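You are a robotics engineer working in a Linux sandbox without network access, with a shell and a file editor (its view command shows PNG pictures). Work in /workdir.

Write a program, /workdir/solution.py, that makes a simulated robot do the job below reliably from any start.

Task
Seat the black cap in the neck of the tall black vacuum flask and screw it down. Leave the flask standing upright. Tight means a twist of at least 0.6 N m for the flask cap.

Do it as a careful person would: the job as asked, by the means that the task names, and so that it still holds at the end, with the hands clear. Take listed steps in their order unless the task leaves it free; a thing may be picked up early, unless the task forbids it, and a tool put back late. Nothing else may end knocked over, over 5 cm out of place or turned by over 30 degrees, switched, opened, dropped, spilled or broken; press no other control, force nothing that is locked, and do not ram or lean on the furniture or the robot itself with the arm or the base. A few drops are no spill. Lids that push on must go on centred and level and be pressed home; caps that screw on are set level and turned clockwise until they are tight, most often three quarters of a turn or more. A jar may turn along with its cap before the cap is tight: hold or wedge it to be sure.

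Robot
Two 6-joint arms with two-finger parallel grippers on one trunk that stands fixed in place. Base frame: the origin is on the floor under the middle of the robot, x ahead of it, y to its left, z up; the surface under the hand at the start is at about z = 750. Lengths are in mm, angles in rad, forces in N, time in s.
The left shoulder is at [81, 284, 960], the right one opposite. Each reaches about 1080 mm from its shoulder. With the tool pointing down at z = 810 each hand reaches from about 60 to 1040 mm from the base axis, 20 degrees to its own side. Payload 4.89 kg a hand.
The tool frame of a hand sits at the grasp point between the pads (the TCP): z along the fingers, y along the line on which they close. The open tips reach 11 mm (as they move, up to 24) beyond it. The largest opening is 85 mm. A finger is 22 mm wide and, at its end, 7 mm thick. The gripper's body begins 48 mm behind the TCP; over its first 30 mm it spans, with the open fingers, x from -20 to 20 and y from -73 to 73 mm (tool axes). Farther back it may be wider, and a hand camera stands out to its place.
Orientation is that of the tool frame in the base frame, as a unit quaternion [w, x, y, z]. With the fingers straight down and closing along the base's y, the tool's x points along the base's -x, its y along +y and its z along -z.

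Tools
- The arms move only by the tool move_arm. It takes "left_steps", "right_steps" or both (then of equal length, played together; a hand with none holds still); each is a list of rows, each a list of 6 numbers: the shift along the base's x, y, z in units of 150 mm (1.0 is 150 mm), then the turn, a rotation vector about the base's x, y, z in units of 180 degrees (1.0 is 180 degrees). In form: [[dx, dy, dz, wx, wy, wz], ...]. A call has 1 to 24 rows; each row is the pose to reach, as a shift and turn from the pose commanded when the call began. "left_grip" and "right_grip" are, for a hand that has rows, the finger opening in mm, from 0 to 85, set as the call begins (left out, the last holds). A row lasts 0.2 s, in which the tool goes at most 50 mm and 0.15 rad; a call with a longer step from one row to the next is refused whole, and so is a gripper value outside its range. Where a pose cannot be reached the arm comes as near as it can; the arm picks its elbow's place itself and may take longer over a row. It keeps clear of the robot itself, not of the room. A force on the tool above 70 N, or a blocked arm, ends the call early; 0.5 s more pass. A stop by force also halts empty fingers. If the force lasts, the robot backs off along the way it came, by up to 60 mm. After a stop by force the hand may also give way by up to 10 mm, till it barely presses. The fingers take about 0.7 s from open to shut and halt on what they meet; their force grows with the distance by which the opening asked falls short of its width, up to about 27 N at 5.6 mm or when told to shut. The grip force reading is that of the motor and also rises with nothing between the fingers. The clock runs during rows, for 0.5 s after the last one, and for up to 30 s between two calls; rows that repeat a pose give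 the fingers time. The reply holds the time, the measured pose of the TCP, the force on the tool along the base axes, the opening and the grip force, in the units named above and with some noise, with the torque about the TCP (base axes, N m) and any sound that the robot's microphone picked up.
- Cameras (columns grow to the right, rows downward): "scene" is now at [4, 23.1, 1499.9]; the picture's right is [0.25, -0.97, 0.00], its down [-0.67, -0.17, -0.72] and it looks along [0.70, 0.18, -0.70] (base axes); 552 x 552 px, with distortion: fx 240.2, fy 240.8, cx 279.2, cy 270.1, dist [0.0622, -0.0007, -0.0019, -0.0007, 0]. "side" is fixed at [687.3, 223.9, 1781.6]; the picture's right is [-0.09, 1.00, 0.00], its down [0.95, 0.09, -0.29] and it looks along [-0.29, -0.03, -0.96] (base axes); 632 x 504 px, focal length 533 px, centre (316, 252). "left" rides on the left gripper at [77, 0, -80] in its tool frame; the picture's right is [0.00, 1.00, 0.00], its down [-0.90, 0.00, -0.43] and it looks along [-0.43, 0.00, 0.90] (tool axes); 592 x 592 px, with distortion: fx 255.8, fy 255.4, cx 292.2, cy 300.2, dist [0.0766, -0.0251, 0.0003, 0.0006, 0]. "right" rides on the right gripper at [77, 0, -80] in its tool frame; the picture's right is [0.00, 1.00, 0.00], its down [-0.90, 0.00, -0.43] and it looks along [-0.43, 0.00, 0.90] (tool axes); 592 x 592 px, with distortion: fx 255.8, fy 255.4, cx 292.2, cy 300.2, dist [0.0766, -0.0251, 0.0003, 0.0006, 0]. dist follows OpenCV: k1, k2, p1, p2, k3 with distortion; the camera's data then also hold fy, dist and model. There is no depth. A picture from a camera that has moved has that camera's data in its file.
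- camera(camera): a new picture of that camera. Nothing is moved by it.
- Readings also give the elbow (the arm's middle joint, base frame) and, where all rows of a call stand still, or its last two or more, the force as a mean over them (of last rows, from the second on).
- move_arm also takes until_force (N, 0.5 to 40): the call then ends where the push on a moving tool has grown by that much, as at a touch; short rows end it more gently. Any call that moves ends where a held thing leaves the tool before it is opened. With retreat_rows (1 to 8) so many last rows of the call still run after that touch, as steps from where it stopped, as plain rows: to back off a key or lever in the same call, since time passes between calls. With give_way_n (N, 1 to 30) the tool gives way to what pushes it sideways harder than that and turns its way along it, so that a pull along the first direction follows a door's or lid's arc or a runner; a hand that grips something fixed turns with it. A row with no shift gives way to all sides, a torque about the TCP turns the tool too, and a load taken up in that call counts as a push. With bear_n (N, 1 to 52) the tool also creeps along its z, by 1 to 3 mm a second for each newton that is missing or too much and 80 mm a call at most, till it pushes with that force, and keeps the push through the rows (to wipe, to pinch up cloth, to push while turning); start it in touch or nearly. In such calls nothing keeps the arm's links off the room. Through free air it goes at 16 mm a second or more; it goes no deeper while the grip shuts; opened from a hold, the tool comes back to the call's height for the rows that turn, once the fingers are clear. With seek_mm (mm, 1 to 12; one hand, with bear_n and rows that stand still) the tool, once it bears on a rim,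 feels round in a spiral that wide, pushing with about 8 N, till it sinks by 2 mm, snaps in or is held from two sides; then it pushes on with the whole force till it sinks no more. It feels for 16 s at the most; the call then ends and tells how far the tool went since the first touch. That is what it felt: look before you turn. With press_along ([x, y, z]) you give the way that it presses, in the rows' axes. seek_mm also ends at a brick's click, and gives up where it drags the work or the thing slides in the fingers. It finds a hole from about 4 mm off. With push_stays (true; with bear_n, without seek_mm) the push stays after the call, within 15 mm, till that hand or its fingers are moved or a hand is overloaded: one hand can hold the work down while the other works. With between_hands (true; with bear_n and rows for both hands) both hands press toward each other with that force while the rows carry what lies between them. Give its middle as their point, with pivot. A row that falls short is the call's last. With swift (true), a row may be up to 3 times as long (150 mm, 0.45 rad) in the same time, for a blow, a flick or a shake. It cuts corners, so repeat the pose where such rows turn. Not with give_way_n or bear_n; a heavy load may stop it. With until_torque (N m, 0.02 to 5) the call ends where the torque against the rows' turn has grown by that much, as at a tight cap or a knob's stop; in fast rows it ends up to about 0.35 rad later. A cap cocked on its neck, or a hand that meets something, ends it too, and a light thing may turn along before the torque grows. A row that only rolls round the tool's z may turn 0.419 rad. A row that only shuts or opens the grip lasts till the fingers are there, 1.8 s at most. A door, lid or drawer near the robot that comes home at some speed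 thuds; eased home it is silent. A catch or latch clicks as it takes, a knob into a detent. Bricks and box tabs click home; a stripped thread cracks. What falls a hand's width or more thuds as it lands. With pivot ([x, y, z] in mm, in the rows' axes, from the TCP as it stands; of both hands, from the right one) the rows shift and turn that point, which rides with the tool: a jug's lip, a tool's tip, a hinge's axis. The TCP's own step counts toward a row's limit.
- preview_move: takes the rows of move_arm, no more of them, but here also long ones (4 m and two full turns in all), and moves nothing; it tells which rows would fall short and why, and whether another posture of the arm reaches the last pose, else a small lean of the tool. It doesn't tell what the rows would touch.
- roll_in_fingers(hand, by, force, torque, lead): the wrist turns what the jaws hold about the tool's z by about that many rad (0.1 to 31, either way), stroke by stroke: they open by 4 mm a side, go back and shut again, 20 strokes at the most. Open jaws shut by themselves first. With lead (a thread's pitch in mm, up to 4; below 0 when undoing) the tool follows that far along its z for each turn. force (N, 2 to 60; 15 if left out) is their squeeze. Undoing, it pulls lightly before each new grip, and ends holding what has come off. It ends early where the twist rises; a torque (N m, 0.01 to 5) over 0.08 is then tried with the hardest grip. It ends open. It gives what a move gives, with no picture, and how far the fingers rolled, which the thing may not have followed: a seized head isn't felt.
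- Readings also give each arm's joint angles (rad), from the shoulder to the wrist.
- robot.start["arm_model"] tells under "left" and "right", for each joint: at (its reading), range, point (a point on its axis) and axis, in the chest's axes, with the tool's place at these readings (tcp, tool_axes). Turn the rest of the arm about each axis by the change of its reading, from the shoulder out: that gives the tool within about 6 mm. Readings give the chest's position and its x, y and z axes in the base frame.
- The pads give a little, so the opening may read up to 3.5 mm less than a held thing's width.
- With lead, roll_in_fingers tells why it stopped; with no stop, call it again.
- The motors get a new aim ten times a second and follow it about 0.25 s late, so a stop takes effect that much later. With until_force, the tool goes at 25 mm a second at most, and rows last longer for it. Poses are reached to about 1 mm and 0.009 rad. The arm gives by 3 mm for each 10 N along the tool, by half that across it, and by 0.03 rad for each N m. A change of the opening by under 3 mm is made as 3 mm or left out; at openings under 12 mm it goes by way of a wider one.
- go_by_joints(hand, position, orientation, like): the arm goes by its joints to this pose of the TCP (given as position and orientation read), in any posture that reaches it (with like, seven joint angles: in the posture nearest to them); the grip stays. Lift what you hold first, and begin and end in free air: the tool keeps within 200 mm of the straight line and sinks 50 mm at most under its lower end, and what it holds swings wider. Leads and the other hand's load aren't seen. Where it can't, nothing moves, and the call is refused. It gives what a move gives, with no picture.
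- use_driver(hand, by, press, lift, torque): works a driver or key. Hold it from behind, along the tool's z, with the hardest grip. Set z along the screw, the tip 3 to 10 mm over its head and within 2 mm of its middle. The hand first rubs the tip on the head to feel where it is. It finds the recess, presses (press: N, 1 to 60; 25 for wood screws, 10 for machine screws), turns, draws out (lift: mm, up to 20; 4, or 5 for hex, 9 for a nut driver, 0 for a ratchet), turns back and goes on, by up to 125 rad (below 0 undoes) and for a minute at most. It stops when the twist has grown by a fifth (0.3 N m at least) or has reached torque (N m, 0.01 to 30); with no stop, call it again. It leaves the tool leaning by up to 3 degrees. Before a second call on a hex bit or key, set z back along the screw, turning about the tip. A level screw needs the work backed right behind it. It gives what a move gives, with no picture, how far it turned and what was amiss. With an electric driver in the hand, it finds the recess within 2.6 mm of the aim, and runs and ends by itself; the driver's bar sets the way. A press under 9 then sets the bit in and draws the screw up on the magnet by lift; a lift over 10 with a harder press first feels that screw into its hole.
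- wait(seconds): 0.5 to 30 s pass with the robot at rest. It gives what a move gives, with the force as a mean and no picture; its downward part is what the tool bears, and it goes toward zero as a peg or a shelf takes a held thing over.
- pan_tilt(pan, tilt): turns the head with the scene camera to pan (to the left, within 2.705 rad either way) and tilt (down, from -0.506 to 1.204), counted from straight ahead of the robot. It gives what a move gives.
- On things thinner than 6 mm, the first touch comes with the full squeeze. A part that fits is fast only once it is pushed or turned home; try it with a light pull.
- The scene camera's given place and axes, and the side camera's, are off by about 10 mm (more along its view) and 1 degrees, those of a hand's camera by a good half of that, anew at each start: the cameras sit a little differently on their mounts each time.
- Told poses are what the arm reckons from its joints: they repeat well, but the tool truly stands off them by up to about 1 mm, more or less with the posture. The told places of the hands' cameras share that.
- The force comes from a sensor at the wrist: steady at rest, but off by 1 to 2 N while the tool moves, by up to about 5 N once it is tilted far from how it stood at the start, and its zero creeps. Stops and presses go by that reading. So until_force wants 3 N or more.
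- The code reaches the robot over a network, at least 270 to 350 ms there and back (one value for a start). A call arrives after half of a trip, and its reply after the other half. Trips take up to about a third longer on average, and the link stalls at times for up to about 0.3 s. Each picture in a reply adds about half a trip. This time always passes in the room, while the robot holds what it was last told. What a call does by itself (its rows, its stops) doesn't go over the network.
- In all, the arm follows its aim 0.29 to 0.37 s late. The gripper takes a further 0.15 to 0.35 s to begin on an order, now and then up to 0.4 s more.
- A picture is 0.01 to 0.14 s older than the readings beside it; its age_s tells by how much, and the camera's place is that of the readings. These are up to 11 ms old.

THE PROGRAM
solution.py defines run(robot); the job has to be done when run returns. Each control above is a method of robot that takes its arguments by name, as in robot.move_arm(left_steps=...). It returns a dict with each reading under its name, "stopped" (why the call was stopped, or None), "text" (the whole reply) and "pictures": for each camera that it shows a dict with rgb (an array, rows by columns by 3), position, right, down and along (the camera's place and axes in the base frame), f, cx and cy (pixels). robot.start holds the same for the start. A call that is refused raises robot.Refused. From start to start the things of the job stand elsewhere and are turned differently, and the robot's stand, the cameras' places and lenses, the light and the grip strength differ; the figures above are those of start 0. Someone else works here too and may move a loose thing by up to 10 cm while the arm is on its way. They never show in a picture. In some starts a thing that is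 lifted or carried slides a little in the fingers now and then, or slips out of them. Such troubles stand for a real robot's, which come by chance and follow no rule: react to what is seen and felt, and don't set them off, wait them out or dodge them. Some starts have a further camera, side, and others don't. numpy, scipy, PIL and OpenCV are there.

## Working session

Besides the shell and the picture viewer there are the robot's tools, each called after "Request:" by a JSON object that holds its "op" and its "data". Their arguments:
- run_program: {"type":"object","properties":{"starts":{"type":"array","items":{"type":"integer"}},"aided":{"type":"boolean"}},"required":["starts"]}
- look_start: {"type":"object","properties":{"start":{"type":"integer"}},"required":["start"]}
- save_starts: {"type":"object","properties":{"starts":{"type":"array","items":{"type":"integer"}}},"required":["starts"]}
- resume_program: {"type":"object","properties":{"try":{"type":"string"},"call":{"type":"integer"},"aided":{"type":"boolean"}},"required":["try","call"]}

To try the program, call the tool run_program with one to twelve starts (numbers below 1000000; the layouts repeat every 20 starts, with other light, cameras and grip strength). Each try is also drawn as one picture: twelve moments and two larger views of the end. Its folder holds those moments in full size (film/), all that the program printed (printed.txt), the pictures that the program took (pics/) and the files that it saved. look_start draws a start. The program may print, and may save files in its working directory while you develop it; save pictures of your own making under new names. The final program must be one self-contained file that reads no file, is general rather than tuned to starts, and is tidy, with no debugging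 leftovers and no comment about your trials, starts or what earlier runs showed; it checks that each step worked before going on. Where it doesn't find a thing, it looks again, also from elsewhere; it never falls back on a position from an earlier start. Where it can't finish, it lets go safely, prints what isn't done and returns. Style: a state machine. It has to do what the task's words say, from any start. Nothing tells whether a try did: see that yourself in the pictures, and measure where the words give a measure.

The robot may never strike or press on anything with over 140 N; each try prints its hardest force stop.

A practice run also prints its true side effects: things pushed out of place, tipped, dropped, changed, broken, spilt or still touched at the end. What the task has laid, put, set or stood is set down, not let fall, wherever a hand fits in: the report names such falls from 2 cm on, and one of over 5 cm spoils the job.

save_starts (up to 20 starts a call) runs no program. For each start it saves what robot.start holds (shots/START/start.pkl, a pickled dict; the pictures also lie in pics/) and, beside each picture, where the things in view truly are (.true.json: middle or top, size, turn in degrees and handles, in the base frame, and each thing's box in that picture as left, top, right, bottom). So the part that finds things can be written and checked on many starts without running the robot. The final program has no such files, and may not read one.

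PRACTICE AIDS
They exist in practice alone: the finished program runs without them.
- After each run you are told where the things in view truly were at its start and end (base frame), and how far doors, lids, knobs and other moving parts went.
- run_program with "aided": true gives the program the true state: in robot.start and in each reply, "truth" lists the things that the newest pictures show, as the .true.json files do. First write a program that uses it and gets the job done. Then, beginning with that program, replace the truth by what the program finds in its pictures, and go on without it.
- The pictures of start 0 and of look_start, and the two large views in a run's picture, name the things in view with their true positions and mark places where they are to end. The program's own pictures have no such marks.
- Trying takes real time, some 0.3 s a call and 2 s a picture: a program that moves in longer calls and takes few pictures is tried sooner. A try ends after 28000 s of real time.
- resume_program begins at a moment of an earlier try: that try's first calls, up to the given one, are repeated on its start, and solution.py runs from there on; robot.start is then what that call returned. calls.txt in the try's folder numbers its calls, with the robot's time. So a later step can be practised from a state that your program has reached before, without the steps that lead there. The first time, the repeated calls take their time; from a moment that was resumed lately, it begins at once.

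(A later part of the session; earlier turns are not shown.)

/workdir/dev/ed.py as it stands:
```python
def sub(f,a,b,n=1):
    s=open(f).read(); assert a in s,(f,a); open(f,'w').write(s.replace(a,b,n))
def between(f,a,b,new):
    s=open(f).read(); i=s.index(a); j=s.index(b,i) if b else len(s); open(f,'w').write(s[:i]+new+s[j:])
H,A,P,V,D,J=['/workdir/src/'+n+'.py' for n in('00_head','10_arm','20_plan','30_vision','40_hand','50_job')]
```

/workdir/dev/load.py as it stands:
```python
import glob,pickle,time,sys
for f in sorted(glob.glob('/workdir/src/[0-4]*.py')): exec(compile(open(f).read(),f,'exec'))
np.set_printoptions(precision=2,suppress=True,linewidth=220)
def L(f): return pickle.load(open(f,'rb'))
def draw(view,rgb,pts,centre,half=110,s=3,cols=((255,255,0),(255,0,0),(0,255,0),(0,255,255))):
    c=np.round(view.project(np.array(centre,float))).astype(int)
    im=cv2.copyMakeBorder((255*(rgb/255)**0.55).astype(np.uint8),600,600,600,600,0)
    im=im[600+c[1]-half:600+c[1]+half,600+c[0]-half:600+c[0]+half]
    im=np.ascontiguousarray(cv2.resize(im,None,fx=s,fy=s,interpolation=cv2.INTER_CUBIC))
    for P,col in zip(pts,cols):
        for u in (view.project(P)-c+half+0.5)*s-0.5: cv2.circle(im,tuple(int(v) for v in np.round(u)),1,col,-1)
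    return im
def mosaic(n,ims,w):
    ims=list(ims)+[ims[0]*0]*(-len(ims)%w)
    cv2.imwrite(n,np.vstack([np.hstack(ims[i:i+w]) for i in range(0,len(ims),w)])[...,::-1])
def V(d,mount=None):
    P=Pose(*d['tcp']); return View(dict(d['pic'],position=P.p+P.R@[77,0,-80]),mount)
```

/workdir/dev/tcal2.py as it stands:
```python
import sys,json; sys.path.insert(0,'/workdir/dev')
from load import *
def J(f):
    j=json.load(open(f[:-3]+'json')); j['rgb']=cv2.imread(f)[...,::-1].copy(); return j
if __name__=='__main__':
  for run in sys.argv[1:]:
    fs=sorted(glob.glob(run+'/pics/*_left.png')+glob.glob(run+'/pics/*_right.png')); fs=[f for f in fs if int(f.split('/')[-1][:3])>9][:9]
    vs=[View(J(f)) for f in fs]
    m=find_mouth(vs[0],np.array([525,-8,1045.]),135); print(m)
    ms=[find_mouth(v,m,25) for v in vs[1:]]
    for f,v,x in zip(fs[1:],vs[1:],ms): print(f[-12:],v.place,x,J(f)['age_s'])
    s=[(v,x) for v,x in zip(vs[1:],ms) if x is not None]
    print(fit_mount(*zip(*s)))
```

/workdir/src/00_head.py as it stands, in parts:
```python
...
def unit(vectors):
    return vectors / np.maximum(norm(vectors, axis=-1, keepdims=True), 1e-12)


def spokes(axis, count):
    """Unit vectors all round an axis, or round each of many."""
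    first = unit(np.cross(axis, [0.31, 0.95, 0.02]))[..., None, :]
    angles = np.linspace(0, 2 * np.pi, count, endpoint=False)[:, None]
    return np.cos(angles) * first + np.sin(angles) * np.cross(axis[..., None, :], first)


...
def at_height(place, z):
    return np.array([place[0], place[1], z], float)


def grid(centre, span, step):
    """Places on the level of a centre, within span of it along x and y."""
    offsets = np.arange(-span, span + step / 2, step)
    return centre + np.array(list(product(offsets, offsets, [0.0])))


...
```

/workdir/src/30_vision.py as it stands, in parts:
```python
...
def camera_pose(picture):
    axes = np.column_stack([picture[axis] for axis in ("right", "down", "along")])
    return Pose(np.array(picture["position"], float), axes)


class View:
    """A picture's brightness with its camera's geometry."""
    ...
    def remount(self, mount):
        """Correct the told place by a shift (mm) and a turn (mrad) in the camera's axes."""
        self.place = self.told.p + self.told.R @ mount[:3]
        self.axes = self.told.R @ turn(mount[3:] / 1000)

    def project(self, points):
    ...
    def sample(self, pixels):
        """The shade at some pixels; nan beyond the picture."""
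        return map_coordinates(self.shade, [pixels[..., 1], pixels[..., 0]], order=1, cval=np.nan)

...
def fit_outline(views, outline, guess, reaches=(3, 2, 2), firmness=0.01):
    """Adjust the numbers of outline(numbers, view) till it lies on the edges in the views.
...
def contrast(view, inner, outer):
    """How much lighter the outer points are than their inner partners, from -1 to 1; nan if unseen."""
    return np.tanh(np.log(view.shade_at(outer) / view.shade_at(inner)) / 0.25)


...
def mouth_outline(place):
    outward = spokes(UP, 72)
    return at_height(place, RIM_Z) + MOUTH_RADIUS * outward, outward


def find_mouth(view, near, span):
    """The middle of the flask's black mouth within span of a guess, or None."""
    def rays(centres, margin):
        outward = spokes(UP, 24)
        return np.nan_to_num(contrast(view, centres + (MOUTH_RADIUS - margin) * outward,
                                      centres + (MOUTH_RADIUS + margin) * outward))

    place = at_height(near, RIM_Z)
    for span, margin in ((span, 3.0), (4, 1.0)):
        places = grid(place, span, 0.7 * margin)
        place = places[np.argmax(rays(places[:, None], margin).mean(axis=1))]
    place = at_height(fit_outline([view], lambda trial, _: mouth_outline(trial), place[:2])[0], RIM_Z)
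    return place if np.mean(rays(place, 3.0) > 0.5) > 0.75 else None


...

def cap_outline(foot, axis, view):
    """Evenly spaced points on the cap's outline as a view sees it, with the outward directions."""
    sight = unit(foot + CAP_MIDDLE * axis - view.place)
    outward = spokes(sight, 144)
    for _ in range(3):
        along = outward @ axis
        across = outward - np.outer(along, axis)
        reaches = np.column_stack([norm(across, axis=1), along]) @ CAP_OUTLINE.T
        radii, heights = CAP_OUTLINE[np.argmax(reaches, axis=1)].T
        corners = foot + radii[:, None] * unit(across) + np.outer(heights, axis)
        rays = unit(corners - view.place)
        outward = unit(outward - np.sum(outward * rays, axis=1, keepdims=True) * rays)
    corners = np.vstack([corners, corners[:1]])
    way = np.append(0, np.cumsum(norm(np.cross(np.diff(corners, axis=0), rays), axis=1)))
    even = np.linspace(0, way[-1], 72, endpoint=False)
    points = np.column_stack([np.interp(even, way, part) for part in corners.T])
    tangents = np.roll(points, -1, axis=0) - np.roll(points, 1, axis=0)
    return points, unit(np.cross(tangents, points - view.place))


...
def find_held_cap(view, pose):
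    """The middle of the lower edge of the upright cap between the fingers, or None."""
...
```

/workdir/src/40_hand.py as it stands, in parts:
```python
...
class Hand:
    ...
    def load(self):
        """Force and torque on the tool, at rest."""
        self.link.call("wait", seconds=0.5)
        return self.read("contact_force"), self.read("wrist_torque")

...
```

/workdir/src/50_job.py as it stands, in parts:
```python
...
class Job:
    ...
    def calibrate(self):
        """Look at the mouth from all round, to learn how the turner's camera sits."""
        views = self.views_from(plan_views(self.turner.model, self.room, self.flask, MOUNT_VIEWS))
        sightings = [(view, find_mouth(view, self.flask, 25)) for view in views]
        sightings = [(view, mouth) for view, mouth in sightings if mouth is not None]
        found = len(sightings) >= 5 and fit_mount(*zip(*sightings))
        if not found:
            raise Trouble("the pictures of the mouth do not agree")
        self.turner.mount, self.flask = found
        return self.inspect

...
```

```bash
cd /workdir && cp -r src dev/src_v1 && python3 - <<'E'
import sys; sys.path.insert(0,'dev')
from ed import *
between(V,"def find_mouth(view, near, span):","def cap_outline(",'''def mouth_signs(view, centres, margin):
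    """For each centre, ray by ray, whether a black mouth with a lighter rim shows round it."""
    outward = spokes(UP, 24)
    return np.nan_to_num(contrast(view, centres + (MOUTH_RADIUS - margin) * outward,
                                  centres + (MOUTH_RADIUS + margin) * outward))


def scan_mouth(view, near, span):
    """The likeliest middle of the mouth within span of a guess; how well its size agrees."""
    place = at_height(near, RIM_Z)
    for span, margin in ((span, 3.0), (4, 1.0)):
        places = grid(place, span, 0.7 * margin)
        scores = mouth_signs(view, places[:, None], margin).mean(axis=1)
        place = places[np.argmax(scores)]
    return place, scores.max()


def find_mouth(view, near, span):
    """The middle of the flask's black mouth within span of a guess, or None."""
    guess = scan_mouth(view, near, span)[0]
    place = at_height(fit_outline([view], lambda trial, _: mouth_outline(trial), guess[:2])[0], RIM_Z)
    return place if np.mean(mouth_signs(view, place, 3.0) > 0.5) > 0.75 else None


def fit_mount(views, near):
    """How a hand camera truly sits and where the mouth is, from views of it; None if they disagree.

    The camera's shift along its view comes first, from the size that the mouth seems to have.
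    """
    def scans(shift):
        for view in views:
            view.remount(np.array([0, 0, shift, 0, 0, 0.0]))
        return [scan_mouth(view, near, 25) for view in views]

    def outline(numbers, view):
        view.remount(numbers[:6])
        return mouth_outline(numbers[6:])

    def misses(numbers):
        return np.concatenate([view.project(outline(numbers, view)[0].mean(axis=0)) - pixel
                               for view, pixel in zip(views, pixels)] + [(numbers - guess)[:6] / 10])

    shift = max(range(-28, 29, 4), key=lambda shift: sum(score for _, score in scans(shift)))
    pixels = [view.project(place) for view, (place, _) in zip(views, scans(shift))]
    guess = np.array([0, 0, shift, 0, 0, 0, *near[:2]])
    numbers = least_squares(misses, guess, loss="soft_l1").x
    numbers, shares = fit_outline(views, outline, numbers, firmness=0.1)
    agreed = np.sum(shares > 0.6) >= max(5, len(views) - 1)
    return (numbers[:6], at_height(numbers[6:], RIM_Z)) if agreed else None


''')
sub(J,'''        sightings = [(view, find_mouth(view, self.flask, 25)) for view in views]
        sightings = [(view, mouth) for view, mouth in sightings if mouth is not None]
        found = len(sightings) >= 5 and fit_mount(*zip(*sightings))
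''','''        found = len(views) >= 5 and fit_mount(views, self.flask)
''')
E
cat > dev/tcal5.py <<'E'
"""Calibration on the saved pictures of whole runs, with extra mount errors put in."""
import sys,json,re,os; sys.path.insert(0,'/workdir/dev')
from tcal2 import *
import load
SH=[]
_f=load.fit_outline
def spy(views,*a,**k):
    r=_f(views,*a,**k)
    if len(views)>3: SH.append(r[1])
    return r
load.fit_outline=spy
def calpics(run):
    fs=sorted(glob.glob(run+'/pics/*_left.png')+glob.glob(run+'/pics/*_right.png'),key=lambda f:int(os.path.basename(f).split('_')[0]))
    js=[J(f) for f in fs[:40] if int(os.path.basename(f).split('_')[0])>9]
    return js
if __name__=='__main__':
  rng=np.random.default_rng(int(sys.argv[1]))
  for run in sys.argv[3:]:
    lay=int(run.split('start')[1])%20; fl=FL=json.load(open('/workdir/dev/flasks.json'))[str(lay)]; fl=np.array([*fl[:2],1045.])
    js=calpics(run)[:9]
    if len(js)<9 or any(norm((np.array(j['position'])-fl)[:2])>170 for j in js): print(run,'skip'); continue
    base=None
    for k in range(int(sys.argv[2])):
        extra=np.zeros(3) if base is None else base[:3]-np.array([rng.normal()*5,rng.normal()*5,rng.choice([-22,-17,17,22])])
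        vs=[View(dict(j,position=np.array(j['position'])+camera_pose(j).R@extra+rng.normal(size=3)*0.1)) for j in js]
        t=time.process_time()
        m=find_mouth(vs[0],fl+np.append(rng.normal(size=2)*5,0),135 if k<2 else 30)
        r=fit_mount(vs[1:],m if m is not None else fl+np.append(rng.normal(size=2)*5,0))
        if base is None and r is not None: base=r[0]
        print(run[-14:],k,'spot',m is not None,None if r is None else (r[0] if k==0 else r[0]+np.append(extra,np.zeros(3))-base).round(1),r and (r[1]-fl)[:2].round(1),'shares %.2f %.2f'%tuple(np.sort(SH[-1])[:2]),'%.1fs'%(time.process_time()-t),flush=True)
        if base is None: break
E
python3 - <<'E'
import glob,json
o={}
for s in range(20):
    for f in glob.glob(f'/workdir/shots/{s}/**/*.true.json',recursive=True):
        d=json.load(open(f)); d=d if isinstance(d,list) else d.get('things',d)
        for t in d:
            if t['name']=='vacuum flask': o[s]=t.get('centre',t.get('middle'))
print(o); json.dump(o,open('/workdir/dev/flasks.json','w'))
E
(python3 dev/tcal5.py 0 3 runs/038_start100[0-5] runs/035_* > /tmp/a.txt 2>&1 &) ; python3 dev/tcal5.py 1 3 runs/038_start100[6-9] runs/038_start101* runs/037_* runs/036_*; sleep 20; cat /tmp/a.txt
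```

```text
{0: [692.0, 175.0, 897.0], 1: [439.0, 17.0, 897.0], 2: [691.0, -197.0, 897.0], 3: [472.0, -5.0, 897.0], 4: [448.0, -127.0, 897.0], 5: [743.0, -252.0, 897.0], 6: [425.0, -176.0, 897.0], 7: [609.0, 55.0, 897.0], 8: [704.0, -134.0, 897.0], 9: [525.0, -8.0, 897.0], 10: [609.0, 4.0, 897.0], 11: [399.0, -130.0, 897.0], 12: [791.0, 100.0, 897.0], 13: [781.0, -88.0, 897.0], 14: [685.0, -319.0, 897.0], 15: [521.0, -95.0, 897.0], 16: [778.0, -189.0, 897.0], 17: [856.0, -104.0, 897.0], 18: [589.0, -13.0, 897.0], 19: [553.0, -147.0, 897.0]}
/038_start1006 0 spot True [ 1.9  6.1  4.7  4.2  0.1 -1.6] [ 0.9 -0.1] shares 0.97 0.99 2.9s
/038_start1006 1 spot False [-0.1 -0.3 -0.3 -2.4  1.   0.5] [ 0.9 -0. ] shares 0.97 1.00 3.2s
/038_start1006 2 spot True [-0.2 -0.4 -0.2 -2.5  1.3 -0.2] [ 0.9 -0.1] shares 0.97 1.00 3.2s
/038_start1007 0 spot True [ -0.9  -1.1 -11.3   6.1  -0.8   3. ] [-0.2  1. ] shares 0.97 0.97 3.4s
/038_start1007 1 spot False [-0.2 -0.4 -0.3 -2.7  1.   0.3] [-0.1  0.9] shares 0.96 0.99 2.9s
/038_start1007 2 spot True [-0.  -0.6 -0.  -2.7  0.7  0. ] [-0.2  1.1] shares 0.96 0.97 3.4s
/038_start1008 0 spot True [-3.8 -2.1  0.  -0.1 -2.  -6.9] [1.2 0.3] shares 0.85 0.88 3.5s
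/038_start1008 1 spot True [ 0.1 -0.1  0.1 -0.8 -1.9  0.6] [ 1.2 -0. ] shares 0.85 0.88 3.4s
/038_start1008 2 spot True [-0.2  0.3 -0.   1.4  0.1  0.7] [1.1 0.1] shares 0.65 0.74 3.3s
/038_start1009 0 spot True [ -1.6   0.7 -16.7   1.    2.    8.5] [-0.1 -1. ] shares 0.94 0.97 3.2s
/038_start1009 1 spot False [ 0.1  0.1  0.  -0.4 -1.   0.6] [-0.1 -1. ] shares 0.94 0.97 3.1s
/038_start1009 2 spot True [ 0.1  0.1  0.2  0.3 -1.2  1.6] [-0.1 -0.9] shares 0.96 0.97 2.8s
/038_start1010 0 spot True [ 0.3 -3.1 -1.  -0.3  5.1 13.3] [1.4 0.8] shares 0.89 0.94 3.9s
/038_start1010 1 spot True [ 0.  -0.4 -0.1 -2.3 -0.1 -0.7] [1.5 0.7] shares 0.94 1.00 3.8s
/038_start1010 2 spot True [-0.1 -0.4  0.1 -2.   0.4  0.4] [1.5 0.8] shares 0.76 0.94 3.2s
/038_start1011 0 spot True [-1.5  3.7  1.   3.6  5.6 -0. ] [-0.9 -0.4] shares 0.85 0.96 3.6s
/038_start1011 1 spot True [ 0.4 -0.5 -0.  -2.4 -2.3 -2.1] [-0.9 -0.5] shares 0.96 1.00 3.3s
/038_start1011 2 spot True [ 0.2 -0.4  0.  -1.3 -0.8  0.2] [-1.  -0.4] shares 0.96 1.00 2.8s
s/037_start172 0 spot True [ 0.1  3.5 -3.3 -4.4  3.   3.2] [-0.7 -0.7] shares 0.97 1.00 3.5s
s/037_start172 1 spot True [-0.3 -0.  -0.   0.3  2.2  0.5] [-0.7 -0.6] shares 0.99 1.00 4.1s
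s/037_start172 2 spot True [ 0.   0.3 -0.   2.   0.2 -1.5] [-0.8 -0.7] shares 0.97 0.99 3.2s
s/037_start179 0 spot True [ 3.  -7.  -7.3 -8.1 -3.4  7.9] [0.9 0.5] shares 0.88 0.93 3.4s
s/037_start179 1 spot True [ 0.5 -1.2 -0.2 -7.4 -1.9 -1.3] [1.1 0.4] shares 0.85 0.93 3.8s
s/037_start179 2 spot True [ 0.4  0.   0.2  0.1 -1.8 -0.6] [1.1 0.4] shares 0.92 0.93 3.3s
s/037_start189 0 spot True [  6.1   2.9  -3.5 -14.4  11.7  -1.4] [-1.2 -0.6] shares 0.96 0.99 3.0s
s/037_start189 1 spot True [ 0.1  0.7  0.3  3.4 -0.3  1.1] [-1.1 -0.5] shares 0.97 0.99 3.5s
s/037_start189 2 spot True [ 0.1  0.1  0.1  0.6 -0.8  1. ] [-1.2 -0.6] shares 0.97 0.99 3.1s
s/037_start193 0 spot True [-1.3 -2.2 -0.9 -3.6 13.3 -0.7] [-1.2  0.2] shares 0.97 1.00 3.2s
s/037_start193 1 spot True [ 0.3  0.2  0.2  1.3 -1.5  0.7] [-1.2  0.2] shares 0.89 0.94 3.6s
s/037_start193 2 spot True [-0.   0.1  0.1 -0.1 -0.  -0.9] [-1.1  0.1] shares 0.97 1.00 3.5s
s/036_start176 0 spot True [ 1.1  0.5 -5.8 -2.1  1.9 -2.7] [0.6 0.7] shares 0.83 0.93 3.1s
s/036_start176 1 spot True [ 0.1  0.3  0.   1.8 -0.8 -0.5] [0.5 0.6] shares 0.85 0.93 3.2s
s/036_start176 2 spot True [ 0.3  0.1 -0.1  1.  -1.9  0.2] [0.5 0.5] shares 0.82 0.93 3.1s
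s/036_start179 0 spot True [  2.8  -8.   -7.  -14.2  -2.4   8.7] [1.3 0.4] shares 0.88 0.89 3.5s
s/036_start179 1 spot True [ 0.1 -0.2 -0.1 -1.3 -0.2  1.5] [1.4 0.4] shares 0.90 0.93 3.7s
s/036_start179 2 spot True [-0.  -0.6 -0.3 -2.8 -0.1  1. ] [1.3 0.4] shares 0.89 0.94 3.2s
s/036_start187 0 spot True [ -1.1  -2.8 -14.3   2.6   4.6   6.1] [-1.   0.4] shares 0.94 0.97 3.6s
s/036_start187 1 spot False [-0.2 -0.4  0.1 -1.8 -0.1  0.3] [-1.1  0.3] shares 0.93 0.94 3.5s
s/036_start187 2 spot False [-0.4 -0.2  0.1 -0.7  2.8 -2.4] [-1.   0.4] shares 0.94 0.97 3.0s
s/036_start189 0 spot True [  6.2   3.2  -3.4 -13.4  11.6  -1.8] [-1.1 -0.5] shares 0.99 1.00 3.0s
s/036_start189 1 spot False [-0.1  0.2  0.3  1.6 -0.  -0.2] [-1.3 -0.6] shares 0.99 1.00 3.5s
s/036_start189 2 spot False [ 0.6  0.  -0.1  0.6 -3.9 -1.2] [-1.4 -0.6] shares 0.96 1.00 3.0s
/038_start1000 0 spot True [  1.6  -0.1   4.1   5.9 -10.8  -5.3] [-1.  -1.5] shares 0.93 0.94 2.9s
/038_start1000 1 spot True [ 0.3  0.   0.  -0.6 -2.   1.8] [-0.7 -1.5] shares 0.94 0.96 3.2s
/038_start1000 2 spot True [ 0.1  0.3  0.1  0.9 -1.1  2.7] [-0.9 -1.4] shares 0.93 0.96 3.3s
/038_start1001 0 spot True [ 4.1  7.   0.3  0.6 -9.8 -0.8] [-0.4 -1.2] shares 0.94 0.99 3.2s
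/038_start1001 1 spot True [-0.1  0.4  0.1  2.7  1.   0.3] [-0.5 -1. ] shares 0.99 0.99 2.9s
/038_start1001 2 spot False [-0.4  0.4 -0.1  2.5  2.3  0.8] [-0.5 -1.1] shares 0.96 0.99 3.2s
/038_start1002 0 spot True [ 0.8  1.2 -8.4 -1.6  0.4  3.4] [1.  0.5] shares 0.89 0.97 3.4s
/038_start1002 1 spot True [ 0.4 -0.2  0.1 -1.7 -2.5 -1.3] [1.1 0.4] shares 0.90 0.96 3.3s
/038_start1002 2 spot True [ 0.4  0.7  0.2  2.9 -2.1 -1.2] [1.  0.5] shares 0.89 1.00 3.1s
/038_start1003 0 spot True [ -6.   -0.3 -18.7  -3.7   1.3   1.2] [-0.3 -1.3] shares 0.81 0.93 3.5s
/038_start1003 1 spot True [ 0.3  0.1 -0.1  0.7 -0.8 -0.9] [-0.3 -1.2] shares 0.93 0.94 3.2s
/038_start1003 2 spot True [ 0.3 -0.  -0.1  0.6 -1.  -1.3] [-0.3 -1.2] shares 0.92 0.93 2.9s
/038_start1004 0 spot True [ 2.   3.4  3.5 -8.4  1.6 -5.3] [ 0.4 -0.7] shares 0.96 0.96 3.8s
/038_start1004 1 spot True [-0.2  0.2  0.   0.2  0.3  1.4] [ 0.4 -0.6] shares 0.96 0.97 3.6s
/038_start1004 2 spot True [ 0.5 -0.2 -0.2 -2.4 -3.4 -0.4] [ 0.6 -0.7] shares 0.93 0.96 3.1s
/038_start1005 0 spot True [ -0.2  -2.5  -1.6 -13.3  -8.4  -0.3] [ 0.8 -0.4] shares 0.85 0.89 3.6s
/038_start1005 1 spot True [ 0.1  0.5  0.4  2.4 -0.5  1. ] [ 0.9 -0.3] shares 0.86 0.88 3.3s
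/038_start1005 2 spot True [ 0.2  0.5  0.3  1.6 -1.5  0.2] [ 1.1 -0.3] shares 0.89 0.90 2.8s
s/035_start164 0 spot True [ 8.9 -0.4  3.  -1.6  6.2  4.1] [1.6 0.5] shares 0.99 1.00 3.6s
s/035_start164 1 spot True [-0.6  0.1 -0.   1.   3.1 -0.7] [1.5 0.4] shares 0.96 1.00 3.8s
s/035_start164 2 spot True [-0.6  0.3  0.1  2.   2.7 -1.3] [1.7 0.4] shares 0.99 1.00 3.3s
s/035_start174 0 spot True [-6.7 -1.5  0.4  4.5  3.2  4.3] [ 0.1 -1.2] shares 0.88 0.93 3.3s
s/035_start174 1 spot True [-0.  -0.1 -0.2 -1.6 -0.7 -0. ] [ 0.2 -1.3] shares 0.88 0.92 4.1s
s/035_start174 2 spot True [ 0.3 -0.4 -0.3 -2.3 -2.1  0.9] [ 0.1 -1.2] shares 0.89 0.93 3.2s
s/035_start175 0 spot True [ 1.3  1.  -0.4 -0.2  5.  -1.5] [-0.   1.5] shares 0.97 0.99 2.7s
s/035_start175 1 spot True [-0.   0.2 -0.2  0.8 -1.6  2.3] [-0.1  1.3] shares 0.97 0.99 3.8s
s/035_start175 2 spot True [-0.3  0.1 -0.2  0.1  0.7  1.1] [-0.1  1.3] shares 0.99 0.99 3.1s
s/035_start178 0 spot True [ 8.9 11.9 -2.2 -4.4 -5.3  1. ] [-0.6  0.6] shares 0.94 0.94 3.3s
s/035_start178 1 spot True [ 0.3 -0.1  0.1 -0.5 -1.6 -0.9] [-0.6  0.6] shares 0.94 0.94 3.5s
s/035_start178 2 spot True [ 0.3  0.1  0.4  1.6 -1.4  0.1] [-0.7  0.6] shares 0.93 0.94 3.3s
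s/035_start183 0 spot True [ 1.4 -3.4 -7.9 -6.5 -4.2 -2.8] [ 1.4 -0.4] shares 0.92 0.93 3.1s
s/035_start183 1 spot True [-0.1 -0.2  0.2 -0.9 -0.2  1.7] [ 1.4 -0.4] shares 0.92 0.99 3.2s
s/035_start183 2 spot True [ 0.1 -0.1 -0.1 -1.4 -0.6  0.2] [ 1.5 -0.4] shares 0.90 0.99 3.2s
s/035_start186 0 spot True [ 6.3  3.5 -4.8 -0.3  0.5  9.8] [-0.5  1.1] shares 0.94 0.97 3.5s
s/035_start186 1 spot True [ 0.   0.2 -0.2 -0.1 -0.9  0.3] [-0.3  0.9] shares 0.94 0.99 3.7s
s/035_start186 2 spot True [ 0.1 -0.4 -0.4 -2.2 -0.4  0. ] [-0.4  1.2] shares 0.93 0.93 2.9s
s/035_start190 0 spot True [-7.4  2.9  4.1 -8.   1.8  7.6] [0.8 0.8] shares 0.97 1.00 3.6s
s/035_start190 1 spot True [ 0.2 -0.1 -0.1 -0.4 -0.4 -0.2] [0.8 0.9] shares 0.94 1.00 3.8s
s/035_start190 2 spot True [ 0.5  0.2  0.2  1.2 -2.1 -1.7] [0.8 0.9] shares 0.94 0.97 3.0s
runs/035_start192 skip
```

```bash
cd /workdir && cat > dev/theld.py <<'E'
import sys,json,os; sys.path.insert(0,'/workdir/dev')
from load import *
def VV(d):
    ca=d.get('camera_at'); A=camera_pose(d['pic']).R; p,R=d['tcp']
    if ca is None: return View(dict(d['pic'],position=p+R@[77,0,-80]),d['mount'])
    return View(dict(d['pic'],position=p+(A@ca if ca[0]<30 else R@ca)),d['mount'])
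def aims():
    out=[]
    for f in sorted(glob.glob('/workdir/runs/*/*_aim_*.pkl')):
        d=L(f); t=d['truth'].get('flask cap')
        if d.get('mount') is None or not t or not d['width'] or abs(d['width']-62)>4 or norm(d['tcp'][0]-t['centre'])>20: continue
        d['f']=f.split('runs/')[1]; out.append(d)
    return out
if __name__=='__main__':
    ds=aims(); print(len(ds)); pickle.dump(ds,open('/tmp/aims.pkl','wb'))
    for d in ds:
        P=Pose(*d['tcp']); t=d['truth']['flask cap']; f=find_held_cap(VV(d),P)
        print(d['f'],'lean %.0f'%np.degrees(np.arccos(-P.R[2,2])),'tilt',t['tilt'],'true',(np.array(t['centre'])-[0,0,23]-P.p).round(1),'seen',None if f is None else (f-P.p).round(1))
E
python3 dev/theld.py
```

```text
81
017_start77/37_aim_right.pkl lean 14 tilt 0 true [ -0.5   0.5 -26.4] seen [ -0.2   0.5 -25.9]
017_start77/49_aim_right.pkl lean 14 tilt 0 true [ -0.5  -0.3 -25.7] seen [ -0.3  -0.2 -24.9]
017_start77/61_aim_right.pkl lean 14 tilt 0 true [ -0.3   0.2 -25.9] seen [  0.    0.4 -25.6]
017_start77/73_aim_right.pkl lean 14 tilt 0 true [ -0.1   0.6 -26.3] seen [ -0.2   0.3 -26.3]
018_start100/22_aim_left.pkl lean 0 tilt 1 true [  0.1   0.1 -35.8] seen [  0.   -0.3 -34.1]
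018_start101/22_aim_left.pkl lean 0 tilt 0 true [ -0.6  -0.6 -27. ] seen [ -0.   -0.4 -25.3]
018_start102/22_aim_right.pkl lean 0 tilt 0 true [  0.   -0.2 -26.3] seen [ -0.3   0.2 -25.6]
018_start103/22_aim_left.pkl lean 0 tilt 0 true [  0.4  -0.2 -26.2] seen [  0.   0. -25.]
024_start109/21_aim_left.pkl lean 0 tilt 0 true [  0.   -0.3 -26.1] seen [  0.1  -0.  -25.1]
024_start124/21_aim_right.pkl lean 0 tilt 1 true [  0.   -0.2 -27.5] seen [ -0.5   0.1 -26.4]
024_start135/21_aim_left.pkl lean 0 tilt 0 true [  0.7  -0.8 -26.1] seen [ -0.4   0.2 -25.5]
025_start108/39_aim_right.pkl lean 0 tilt 0 true [ -0.4  -0.2 -25.6] seen [ -0.4   0.8 -25.4]
025_start110/21_aim_left.pkl lean 0 tilt 1 true [  0.5  -0.5 -26. ] seen [ -0.1   0.1 -24.6]
025_start111/21_aim_right.pkl lean 0 tilt 0 true [  0.1   0.1 -26.5] seen [ -0.7   1.3 -26.8]
025_start112/21_aim_left.pkl lean 0 tilt 1 true [  0.1  -0.5 -26.6] seen [  0.9  -0.6 -24.7]
025_start113/21_aim_right.pkl lean 1 tilt 1 true [ -0.5  -0.5 -26. ] seen [ -0.3   0.1 -25.6]
025_start114/21_aim_right.pkl lean 0 tilt 0 true [  0.    0.2 -25.7] seen [ -0.    0.5 -25.8]
025_start116/21_aim_right.pkl lean 0 tilt 1 true [ -0.3  -0.7 -25.6] seen [ -0.3   0.6 -25.9]
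025_start117/21_aim_right.pkl lean 26 tilt 1 true [ -0.3   0.4 -26.1] seen [  0.   -0.4 -24.9]
025_start118/21_aim_left.pkl lean 0 tilt 0 true [  0.4  -0.2 -26.3] seen [  0.1  -0.1 -25.2]
025_start119/21_aim_left.pkl lean 0 tilt 1 true [  0.3   0.3 -26.8] seen [  0.1   0.4 -25.9]
025_start121/21_aim_left.pkl lean 0 tilt 0 true [  0.4   0.  -26.8] seen [ -0.2  -0.3 -23.7]
025_start123/21_aim_left.pkl lean 0 tilt 0 true [ -0.3   0.3 -26.7] seen [ -0.1   0.  -24.4]
029_start161/21_aim_left.pkl lean 0 tilt 0 true [  0.1   0.  -26.2] seen [  0.2   0.2 -24.4]
029_start163/21_aim_left.pkl lean 0 tilt 0 true [  0.    0.1 -27.2] seen [ -0.1  -0.  -25.4]
029_start166/21_aim_right.pkl lean 0 tilt 1 true [ -0.1  -0.4 -26.8] seen [ -0.4   1.  -26.9]
029_start170/21_aim_left.pkl lean 0 tilt 0 true [ -0.3   0.3 -27.2] seen [ -0.2   0.2 -25.7]
029_start172/21_aim_left.pkl lean 0 tilt 1 true [ -0.1   0.1 -26.5] seen [ -0.1   0.  -25.1]
029_start177/21_aim_right.pkl lean 26 tilt 1 true [ -0.4   0.2 -27.3] seen [ -0.1   0.2 -26.1]
030_start167/44_aim_left.pkl lean 0 tilt 0 true [ -0.8  -0.5 -27.1] seen [ -0.3   0.  -25.3]
030_start167/45_aim_left.pkl lean 0 tilt 1 true [ -1.2  -0.6 -27. ] seen [  0.5   0.2 -26.1]
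030_start167/46_aim_left.pkl lean 0 tilt 0 true [ -0.7  -0.1 -26.3] seen [ -0.3   0.1 -25.3]
030_start167/47_aim_left.pkl lean nan tilt 0 true [ -0.8  -1.  -27. ] seen [ -0.3   0.1 -25.4]
030_start167/48_aim_left.pkl lean 0 tilt 0 true [ -0.1  -0.4 -27.1] seen [ -0.4   0.1 -25.3]
030_start167/49_aim_left.pkl lean 0 tilt 0 true [ -0.2  -0.9 -26.9] seen [ -0.3   0.  -25.3]
030_start167/50_aim_left.pkl lean 12 tilt 12 true [ -0.2  -1.3 -26.3] seen None
030_start167/51_aim_left.pkl lean 0 tilt 0 true [ -0.6  -1.1 -26.7] seen [ -0.4   0.1 -25.3]
030_start167/76_aim_left.pkl lean 0 tilt 1 true [ -1.3   5.3 -26.9] seen [ -1.2   5.9 -25.4]
030_start167/88_aim_left.pkl lean 0 tilt 0 true [ -1.1  -0.4 -26.5] seen [ -0.4   0.4 -25.2]
030_start169/55_aim_left.pkl lean 0 tilt 0 true [  0.5  -1.7 -37.2] seen [ -0.2   0.1 -37.6]
030_start169/56_aim_left.pkl lean 1 tilt 1 true [ -0.2  -1.5 -38.1] seen [ -0.4  -0.1 -37.8]
030_start169/57_aim_left.pkl lean 0 tilt 0 true [  0.2  -1.2 -37.7] seen [ -0.    0.  -37.6]
030_start173/112_aim_right.pkl lean 0 tilt 1 true [  0.2   1.  -26.1] seen [ -0.2   0.5 -25.5]
030_start173/113_aim_right.pkl lean 0 tilt 2 true [  0.3   0.3 -25.8] seen [ -0.3   0.7 -25.6]
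030_start173/143_aim_right.pkl lean 0 tilt 0 true [  0.   -0.5 -26.7] seen [ -0.   -0.1 -25.5]
030_start173/80_aim_right.pkl lean 0 tilt 0 true [ -0.4   0.9 -26.5] seen [ -0.3   0.3 -25.9]
030_start173/81_aim_right.pkl lean 12 tilt 12 true [  0.9   1.1 -25.8] seen [  2.7   1.2 -25.4]
030_start173/82_aim_right.pkl lean 0 tilt 0 true [ -0.5   0.8 -26.3] seen [ -0.3   0.4 -25.8]
030_start173/83_aim_right.pkl lean 0 tilt 0 true [ -0.2   0.1 -25.8] seen [ -0.4   0.3 -25.8]
030_start173/84_aim_right.pkl lean 0 tilt 1 true [ -0.8   0.  -25.9] seen [ -0.2   0.3 -25.6]
030_start173/85_aim_right.pkl lean 0 tilt 1 true [  0.3  -0.2 -26.3] seen [ -0.2   0.3 -25.8]
030_start173/86_aim_right.pkl lean 24 tilt 24 true [  1.4   1.  -26. ] seen None
030_start173/87_aim_right.pkl lean 0 tilt 0 true [ -0.5   0.1 -26.6] seen [ -0.4   0.4 -25.8]
036_start176/21_aim_right.pkl lean 0 tilt 0 true [ -0.8   0.6 -27.1] seen [ -0.6   0.9 -26.4]
036_start176/22_aim_right.pkl lean 0 tilt 0 true [ -0.5   0.8 -26.1] seen [ -0.4   0.8 -25.3]
036_start176/23_aim_right.pkl lean 12 tilt 12 true [  1.   -0.1 -26.1] seen [  4.   -0.6 -26.5]
036_start176/24_aim_right.pkl lean 0 tilt 0 true [ -0.5   0.6 -19.2] seen [ -0.8   1.  -18.5]
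036_start176/27_aim_right.pkl lean 0 tilt 1 true [  0.1   0.2 -26.2] seen [ -0.5   0.7 -25.9]
036_start179/108_aim_left.pkl lean 14 tilt 1 true [  0.1  -1.2 -28.1] seen [ -0.2  -0.6 -26.5]
036_start179/144_aim_right.pkl lean 14 tilt 1 true [  0.1  -0.2 -26.1] seen [ -0.2   0.4 -25.9]
036_start179/147_aim_right.pkl lean 14 tilt 0 true [ -0.3  -0.5 -26.4] seen [ -0.6   0.8 -26. ]
036_start187/21_aim_left.pkl lean 0 tilt 1 true [  0.1  -0.2 -25.8] seen [  0.3  -0.2 -25. ]
036_start187/22_aim_left.pkl lean 0 tilt 0 true [  0.3   1.3 -30.5] seen [  0.2   0.1 -29.5]
036_start187/23_aim_left.pkl lean 0 tilt 0 true [  0.8   1.3 -30.3] seen [  0.6  -0.4 -31.2]
036_start187/24_aim_left.pkl lean 0 tilt 0 true [  0.3   0.6 -31. ] seen [  0.    0.1 -29.5]
036_start187/27_aim_left.pkl lean 0 tilt 0 true [  0.7   0.7 -27.5] seen [  0.2  -0.  -26.3]
036_start187/60_aim_left.pkl lean 0 tilt 0 true [  0.2   1.  -27.3] seen [  0.1   0.2 -25.7]
036_start189/21_aim_left.pkl lean 0 tilt 1 true [ -0.3   0.3 -26.1] seen [ -0.2   0.4 -25.5]
036_start189/22_aim_left.pkl lean 0 tilt 1 true [ -0.1   0.  -27. ] seen [ -0.4   0.1 -25.5]
036_start189/23_aim_left.pkl lean 12 tilt 12 true [  1.3   0.4 -26.9] seen [  3.9  -1.9 -27.9]
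036_start189/24_aim_left.pkl lean 0 tilt 1 true [  0.   -0.4 -26.8] seen [ -0.1   0.4 -25.5]
036_start189/27_aim_left.pkl lean 0 tilt 0 true [  0.1  -0.3 -26.5] seen [ -0.2   0.3 -25.7]
037_start172/21_aim_left.pkl lean 0 tilt 0 true [  0.5   0.2 -26.8] seen [ -0.1   0.2 -25.1]
037_start179/44_aim_right.pkl lean 26 tilt 5 true [  0.   -0.1 -30.2] seen [ -2.3   2.8 -31.4]
037_start179/45_aim_right.pkl lean 26 tilt 4 true [ -0.2   0.1 -30.2] seen [ -2.3   2.6 -31.3]
037_start179/58_aim_right.pkl lean 26 tilt 0 true [  0.1  -0.4 -26.2] seen [ -0.   -0.3 -25.6]
037_start189/21_aim_left.pkl lean 0 tilt 0 true [  0.1   0.4 -26.3] seen [ -0.3   0.7 -24.7]
037_start193/21_aim_right.pkl lean 0 tilt 0 true [ -0.3  -0.2 -23.1] seen [ -0.3  -0.3 -21.4]
039_start1009/21_aim_left.pkl lean 0 tilt 0 true [  0.2   0.3 -26.5] seen [  0.2  -0.3 -25.2]
039_start1011/21_aim_right.pkl lean 0 tilt 0 true [ -0.3   0.4 -25.5] seen None
039_start1011/33_aim_right.pkl lean 0 tilt 0 true [  0.3   0.  -26.6] seen [ -0.8  -0.1 -26.2]/workdir/dev/theld.py:18: RuntimeWarning: invalid value encountered in arccos
  print(d['f'],'lean %.0f'%np.degrees(np.arccos(-P.R[2,2])),'tilt',t['tilt'],'true',(np.array(t['centre'])-[0,0,23]-P.p).round(1),'seen',None if f is None else (f-P.p).round(1))
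```

```bash
cd /workdir && python3 - <<'E'
import sys; sys.path.insert(0,'dev')
from theld import *
ds=pickle.load(open('/tmp/aims.pkl','rb'))
ims=[]
for name in ['039_start1011/33','039_start1009/21','037_start179/44','025_start111/21','025_start121/21','029_start177/21','018_start100/22','025_start116/21','036_start187/23']:
    d=[d for d in ds if d['f'].startswith(name)][0]; P=Pose(*d['tcp']); v=VV(d); f=find_held_cap(v,P)
    rings=[f+h*UP+r*spokes(UP,36) for r,h in CAP_OUTLINE]
    ims.append(draw(v,d['pic']['rgb'],rings,f+23*UP,half=95,s=2.6 if 0 else 3)[20:-50,10:-10])
mosaic('pics/rings.png',ims,3)
E
```

```text
(no output)
```

View /workdir/pics/rings.png

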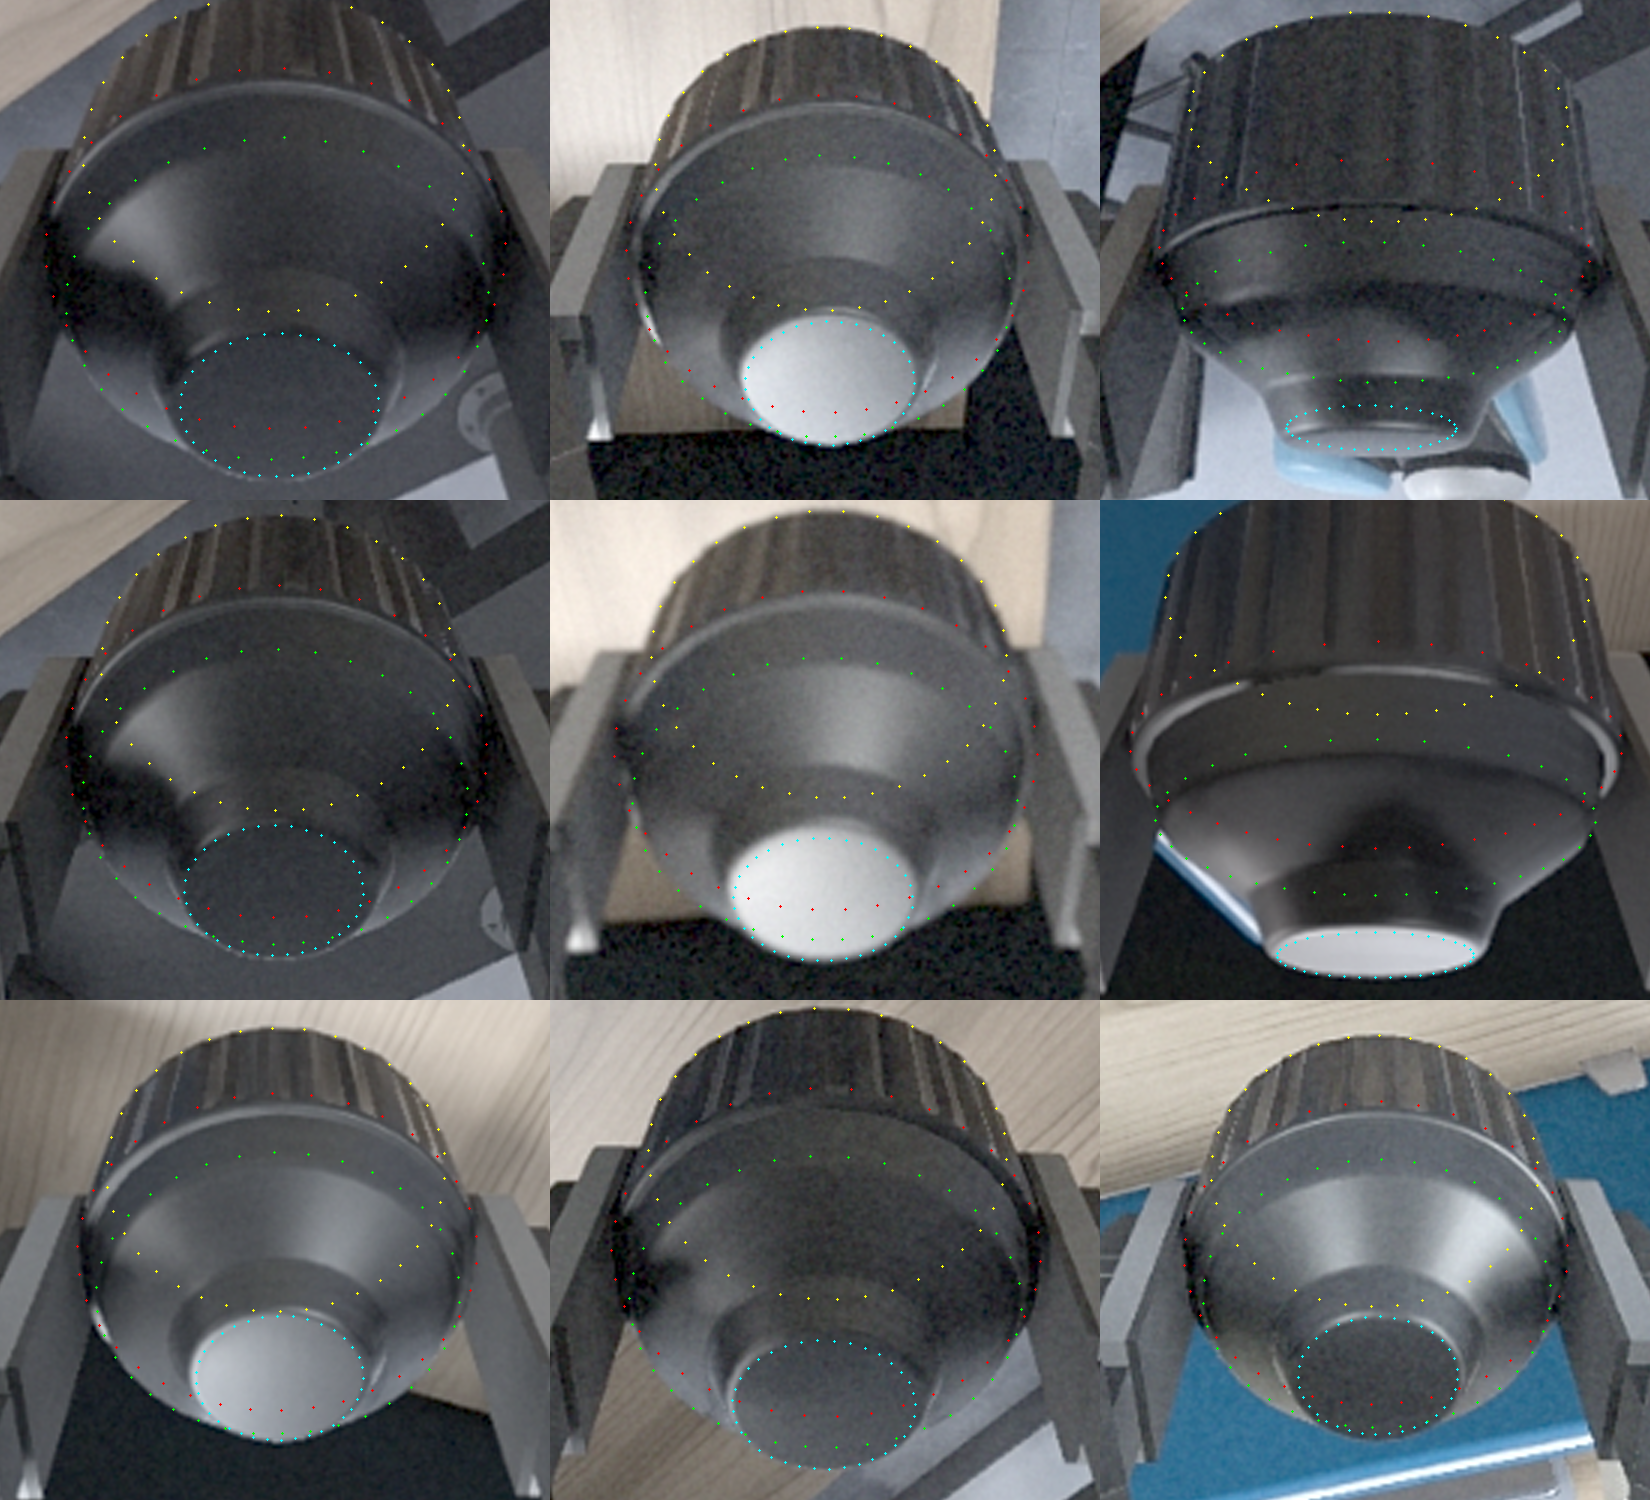

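```bash
cd /workdir && python3 - <<'E'
import sys; sys.path.insert(0,'dev')
from theld import *
ds=pickle.load(open('/tmp/aims.pkl','rb'))
rs=np.arange(8,34,0.25); hs=np.arange(18,49,0.25)
G={0:[],1:[]}
for d in ds:
    if d['truth']['flask cap']['tilt']>1: continue
    P=Pose(*d['tcp']); v=VV(d); f=find_held_cap(v,P)
    if f is None: continue
    lean=np.degrees(np.arccos(min(1,-P.R[2,2])))
    to=unit(at_height(v.place-f,0)); o=spokes(UP,72); o=o[o@to>0.1]
    pts=f+hs[:,None,None,None]*UP+rs[None,:,None,None]*o
    px=v.project(pts); t=unit(np.gradient(px,axis=2)) if 0 else None
    n=unit(v.project(pts+0.1*(o-UP))-px)
    tang=unit(v.project(pts+0.1*np.cross(UP,o))-px); n=np.stack([-tang[...,1],tang[...,0]],-1)
    rise=v.sample(px+1.2*n)-v.sample(px-1.2*n)
    G[int(lean>8)].append(np.nan_to_num(np.tanh(abs(rise)/0.7)).mean(-1))
ims=[]
for k in G:
    m=np.mean(G[k],0); print(len(G[k])); ims.append(m)
ims.append(np.sqrt(ims[0]*ims[1]))
out=[]
for m in ims:
    a=np.uint8(255*(m-m.min())/(m.max()-m.min())); out.append(cv2.resize(a[::-1],None,fx=5,fy=5,interpolation=cv2.INTER_NEAREST))
cv2.imwrite('pics/crease.png',np.hstack(out))
m=ims[2]
for i,j in np.argwhere((m==maximum_filter(m,9))&(m>np.percentile(m,60))): print(rs[j],hs[i],m[i,j].round(2),ims[0][i,j].round(2),ims[1][i,j].round(2))
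E
```

```text
62
10
33.25 19.5 0.57 0.63 0.52
33.5 21.0 0.57 0.63 0.52
29.0 25.25 0.77 0.74 0.81
30.75 25.25 0.76 0.74 0.77
33.75 29.0 0.68 0.69 0.66
9.25 31.75 0.33 0.37 0.29
25.5 32.5 0.54 0.5 0.59
33.75 35.5 0.48 0.64 0.36
33.75 37.75 0.48 0.56 0.4
15.25 39.5 0.58 0.5 0.67
26.5 39.75 0.36 0.3 0.44
33.75 40.75 0.47 0.53 0.42
27.0 43.5 0.34 0.26 0.46
11.25 44.75 0.85 0.79 0.91
25.0 45.25 0.35 0.33 0.38
24.25 48.25 0.38 0.36 0.39
30.75 48.75 0.39 0.28 0.53
33.75 48.75 0.39 0.41 0.36
```

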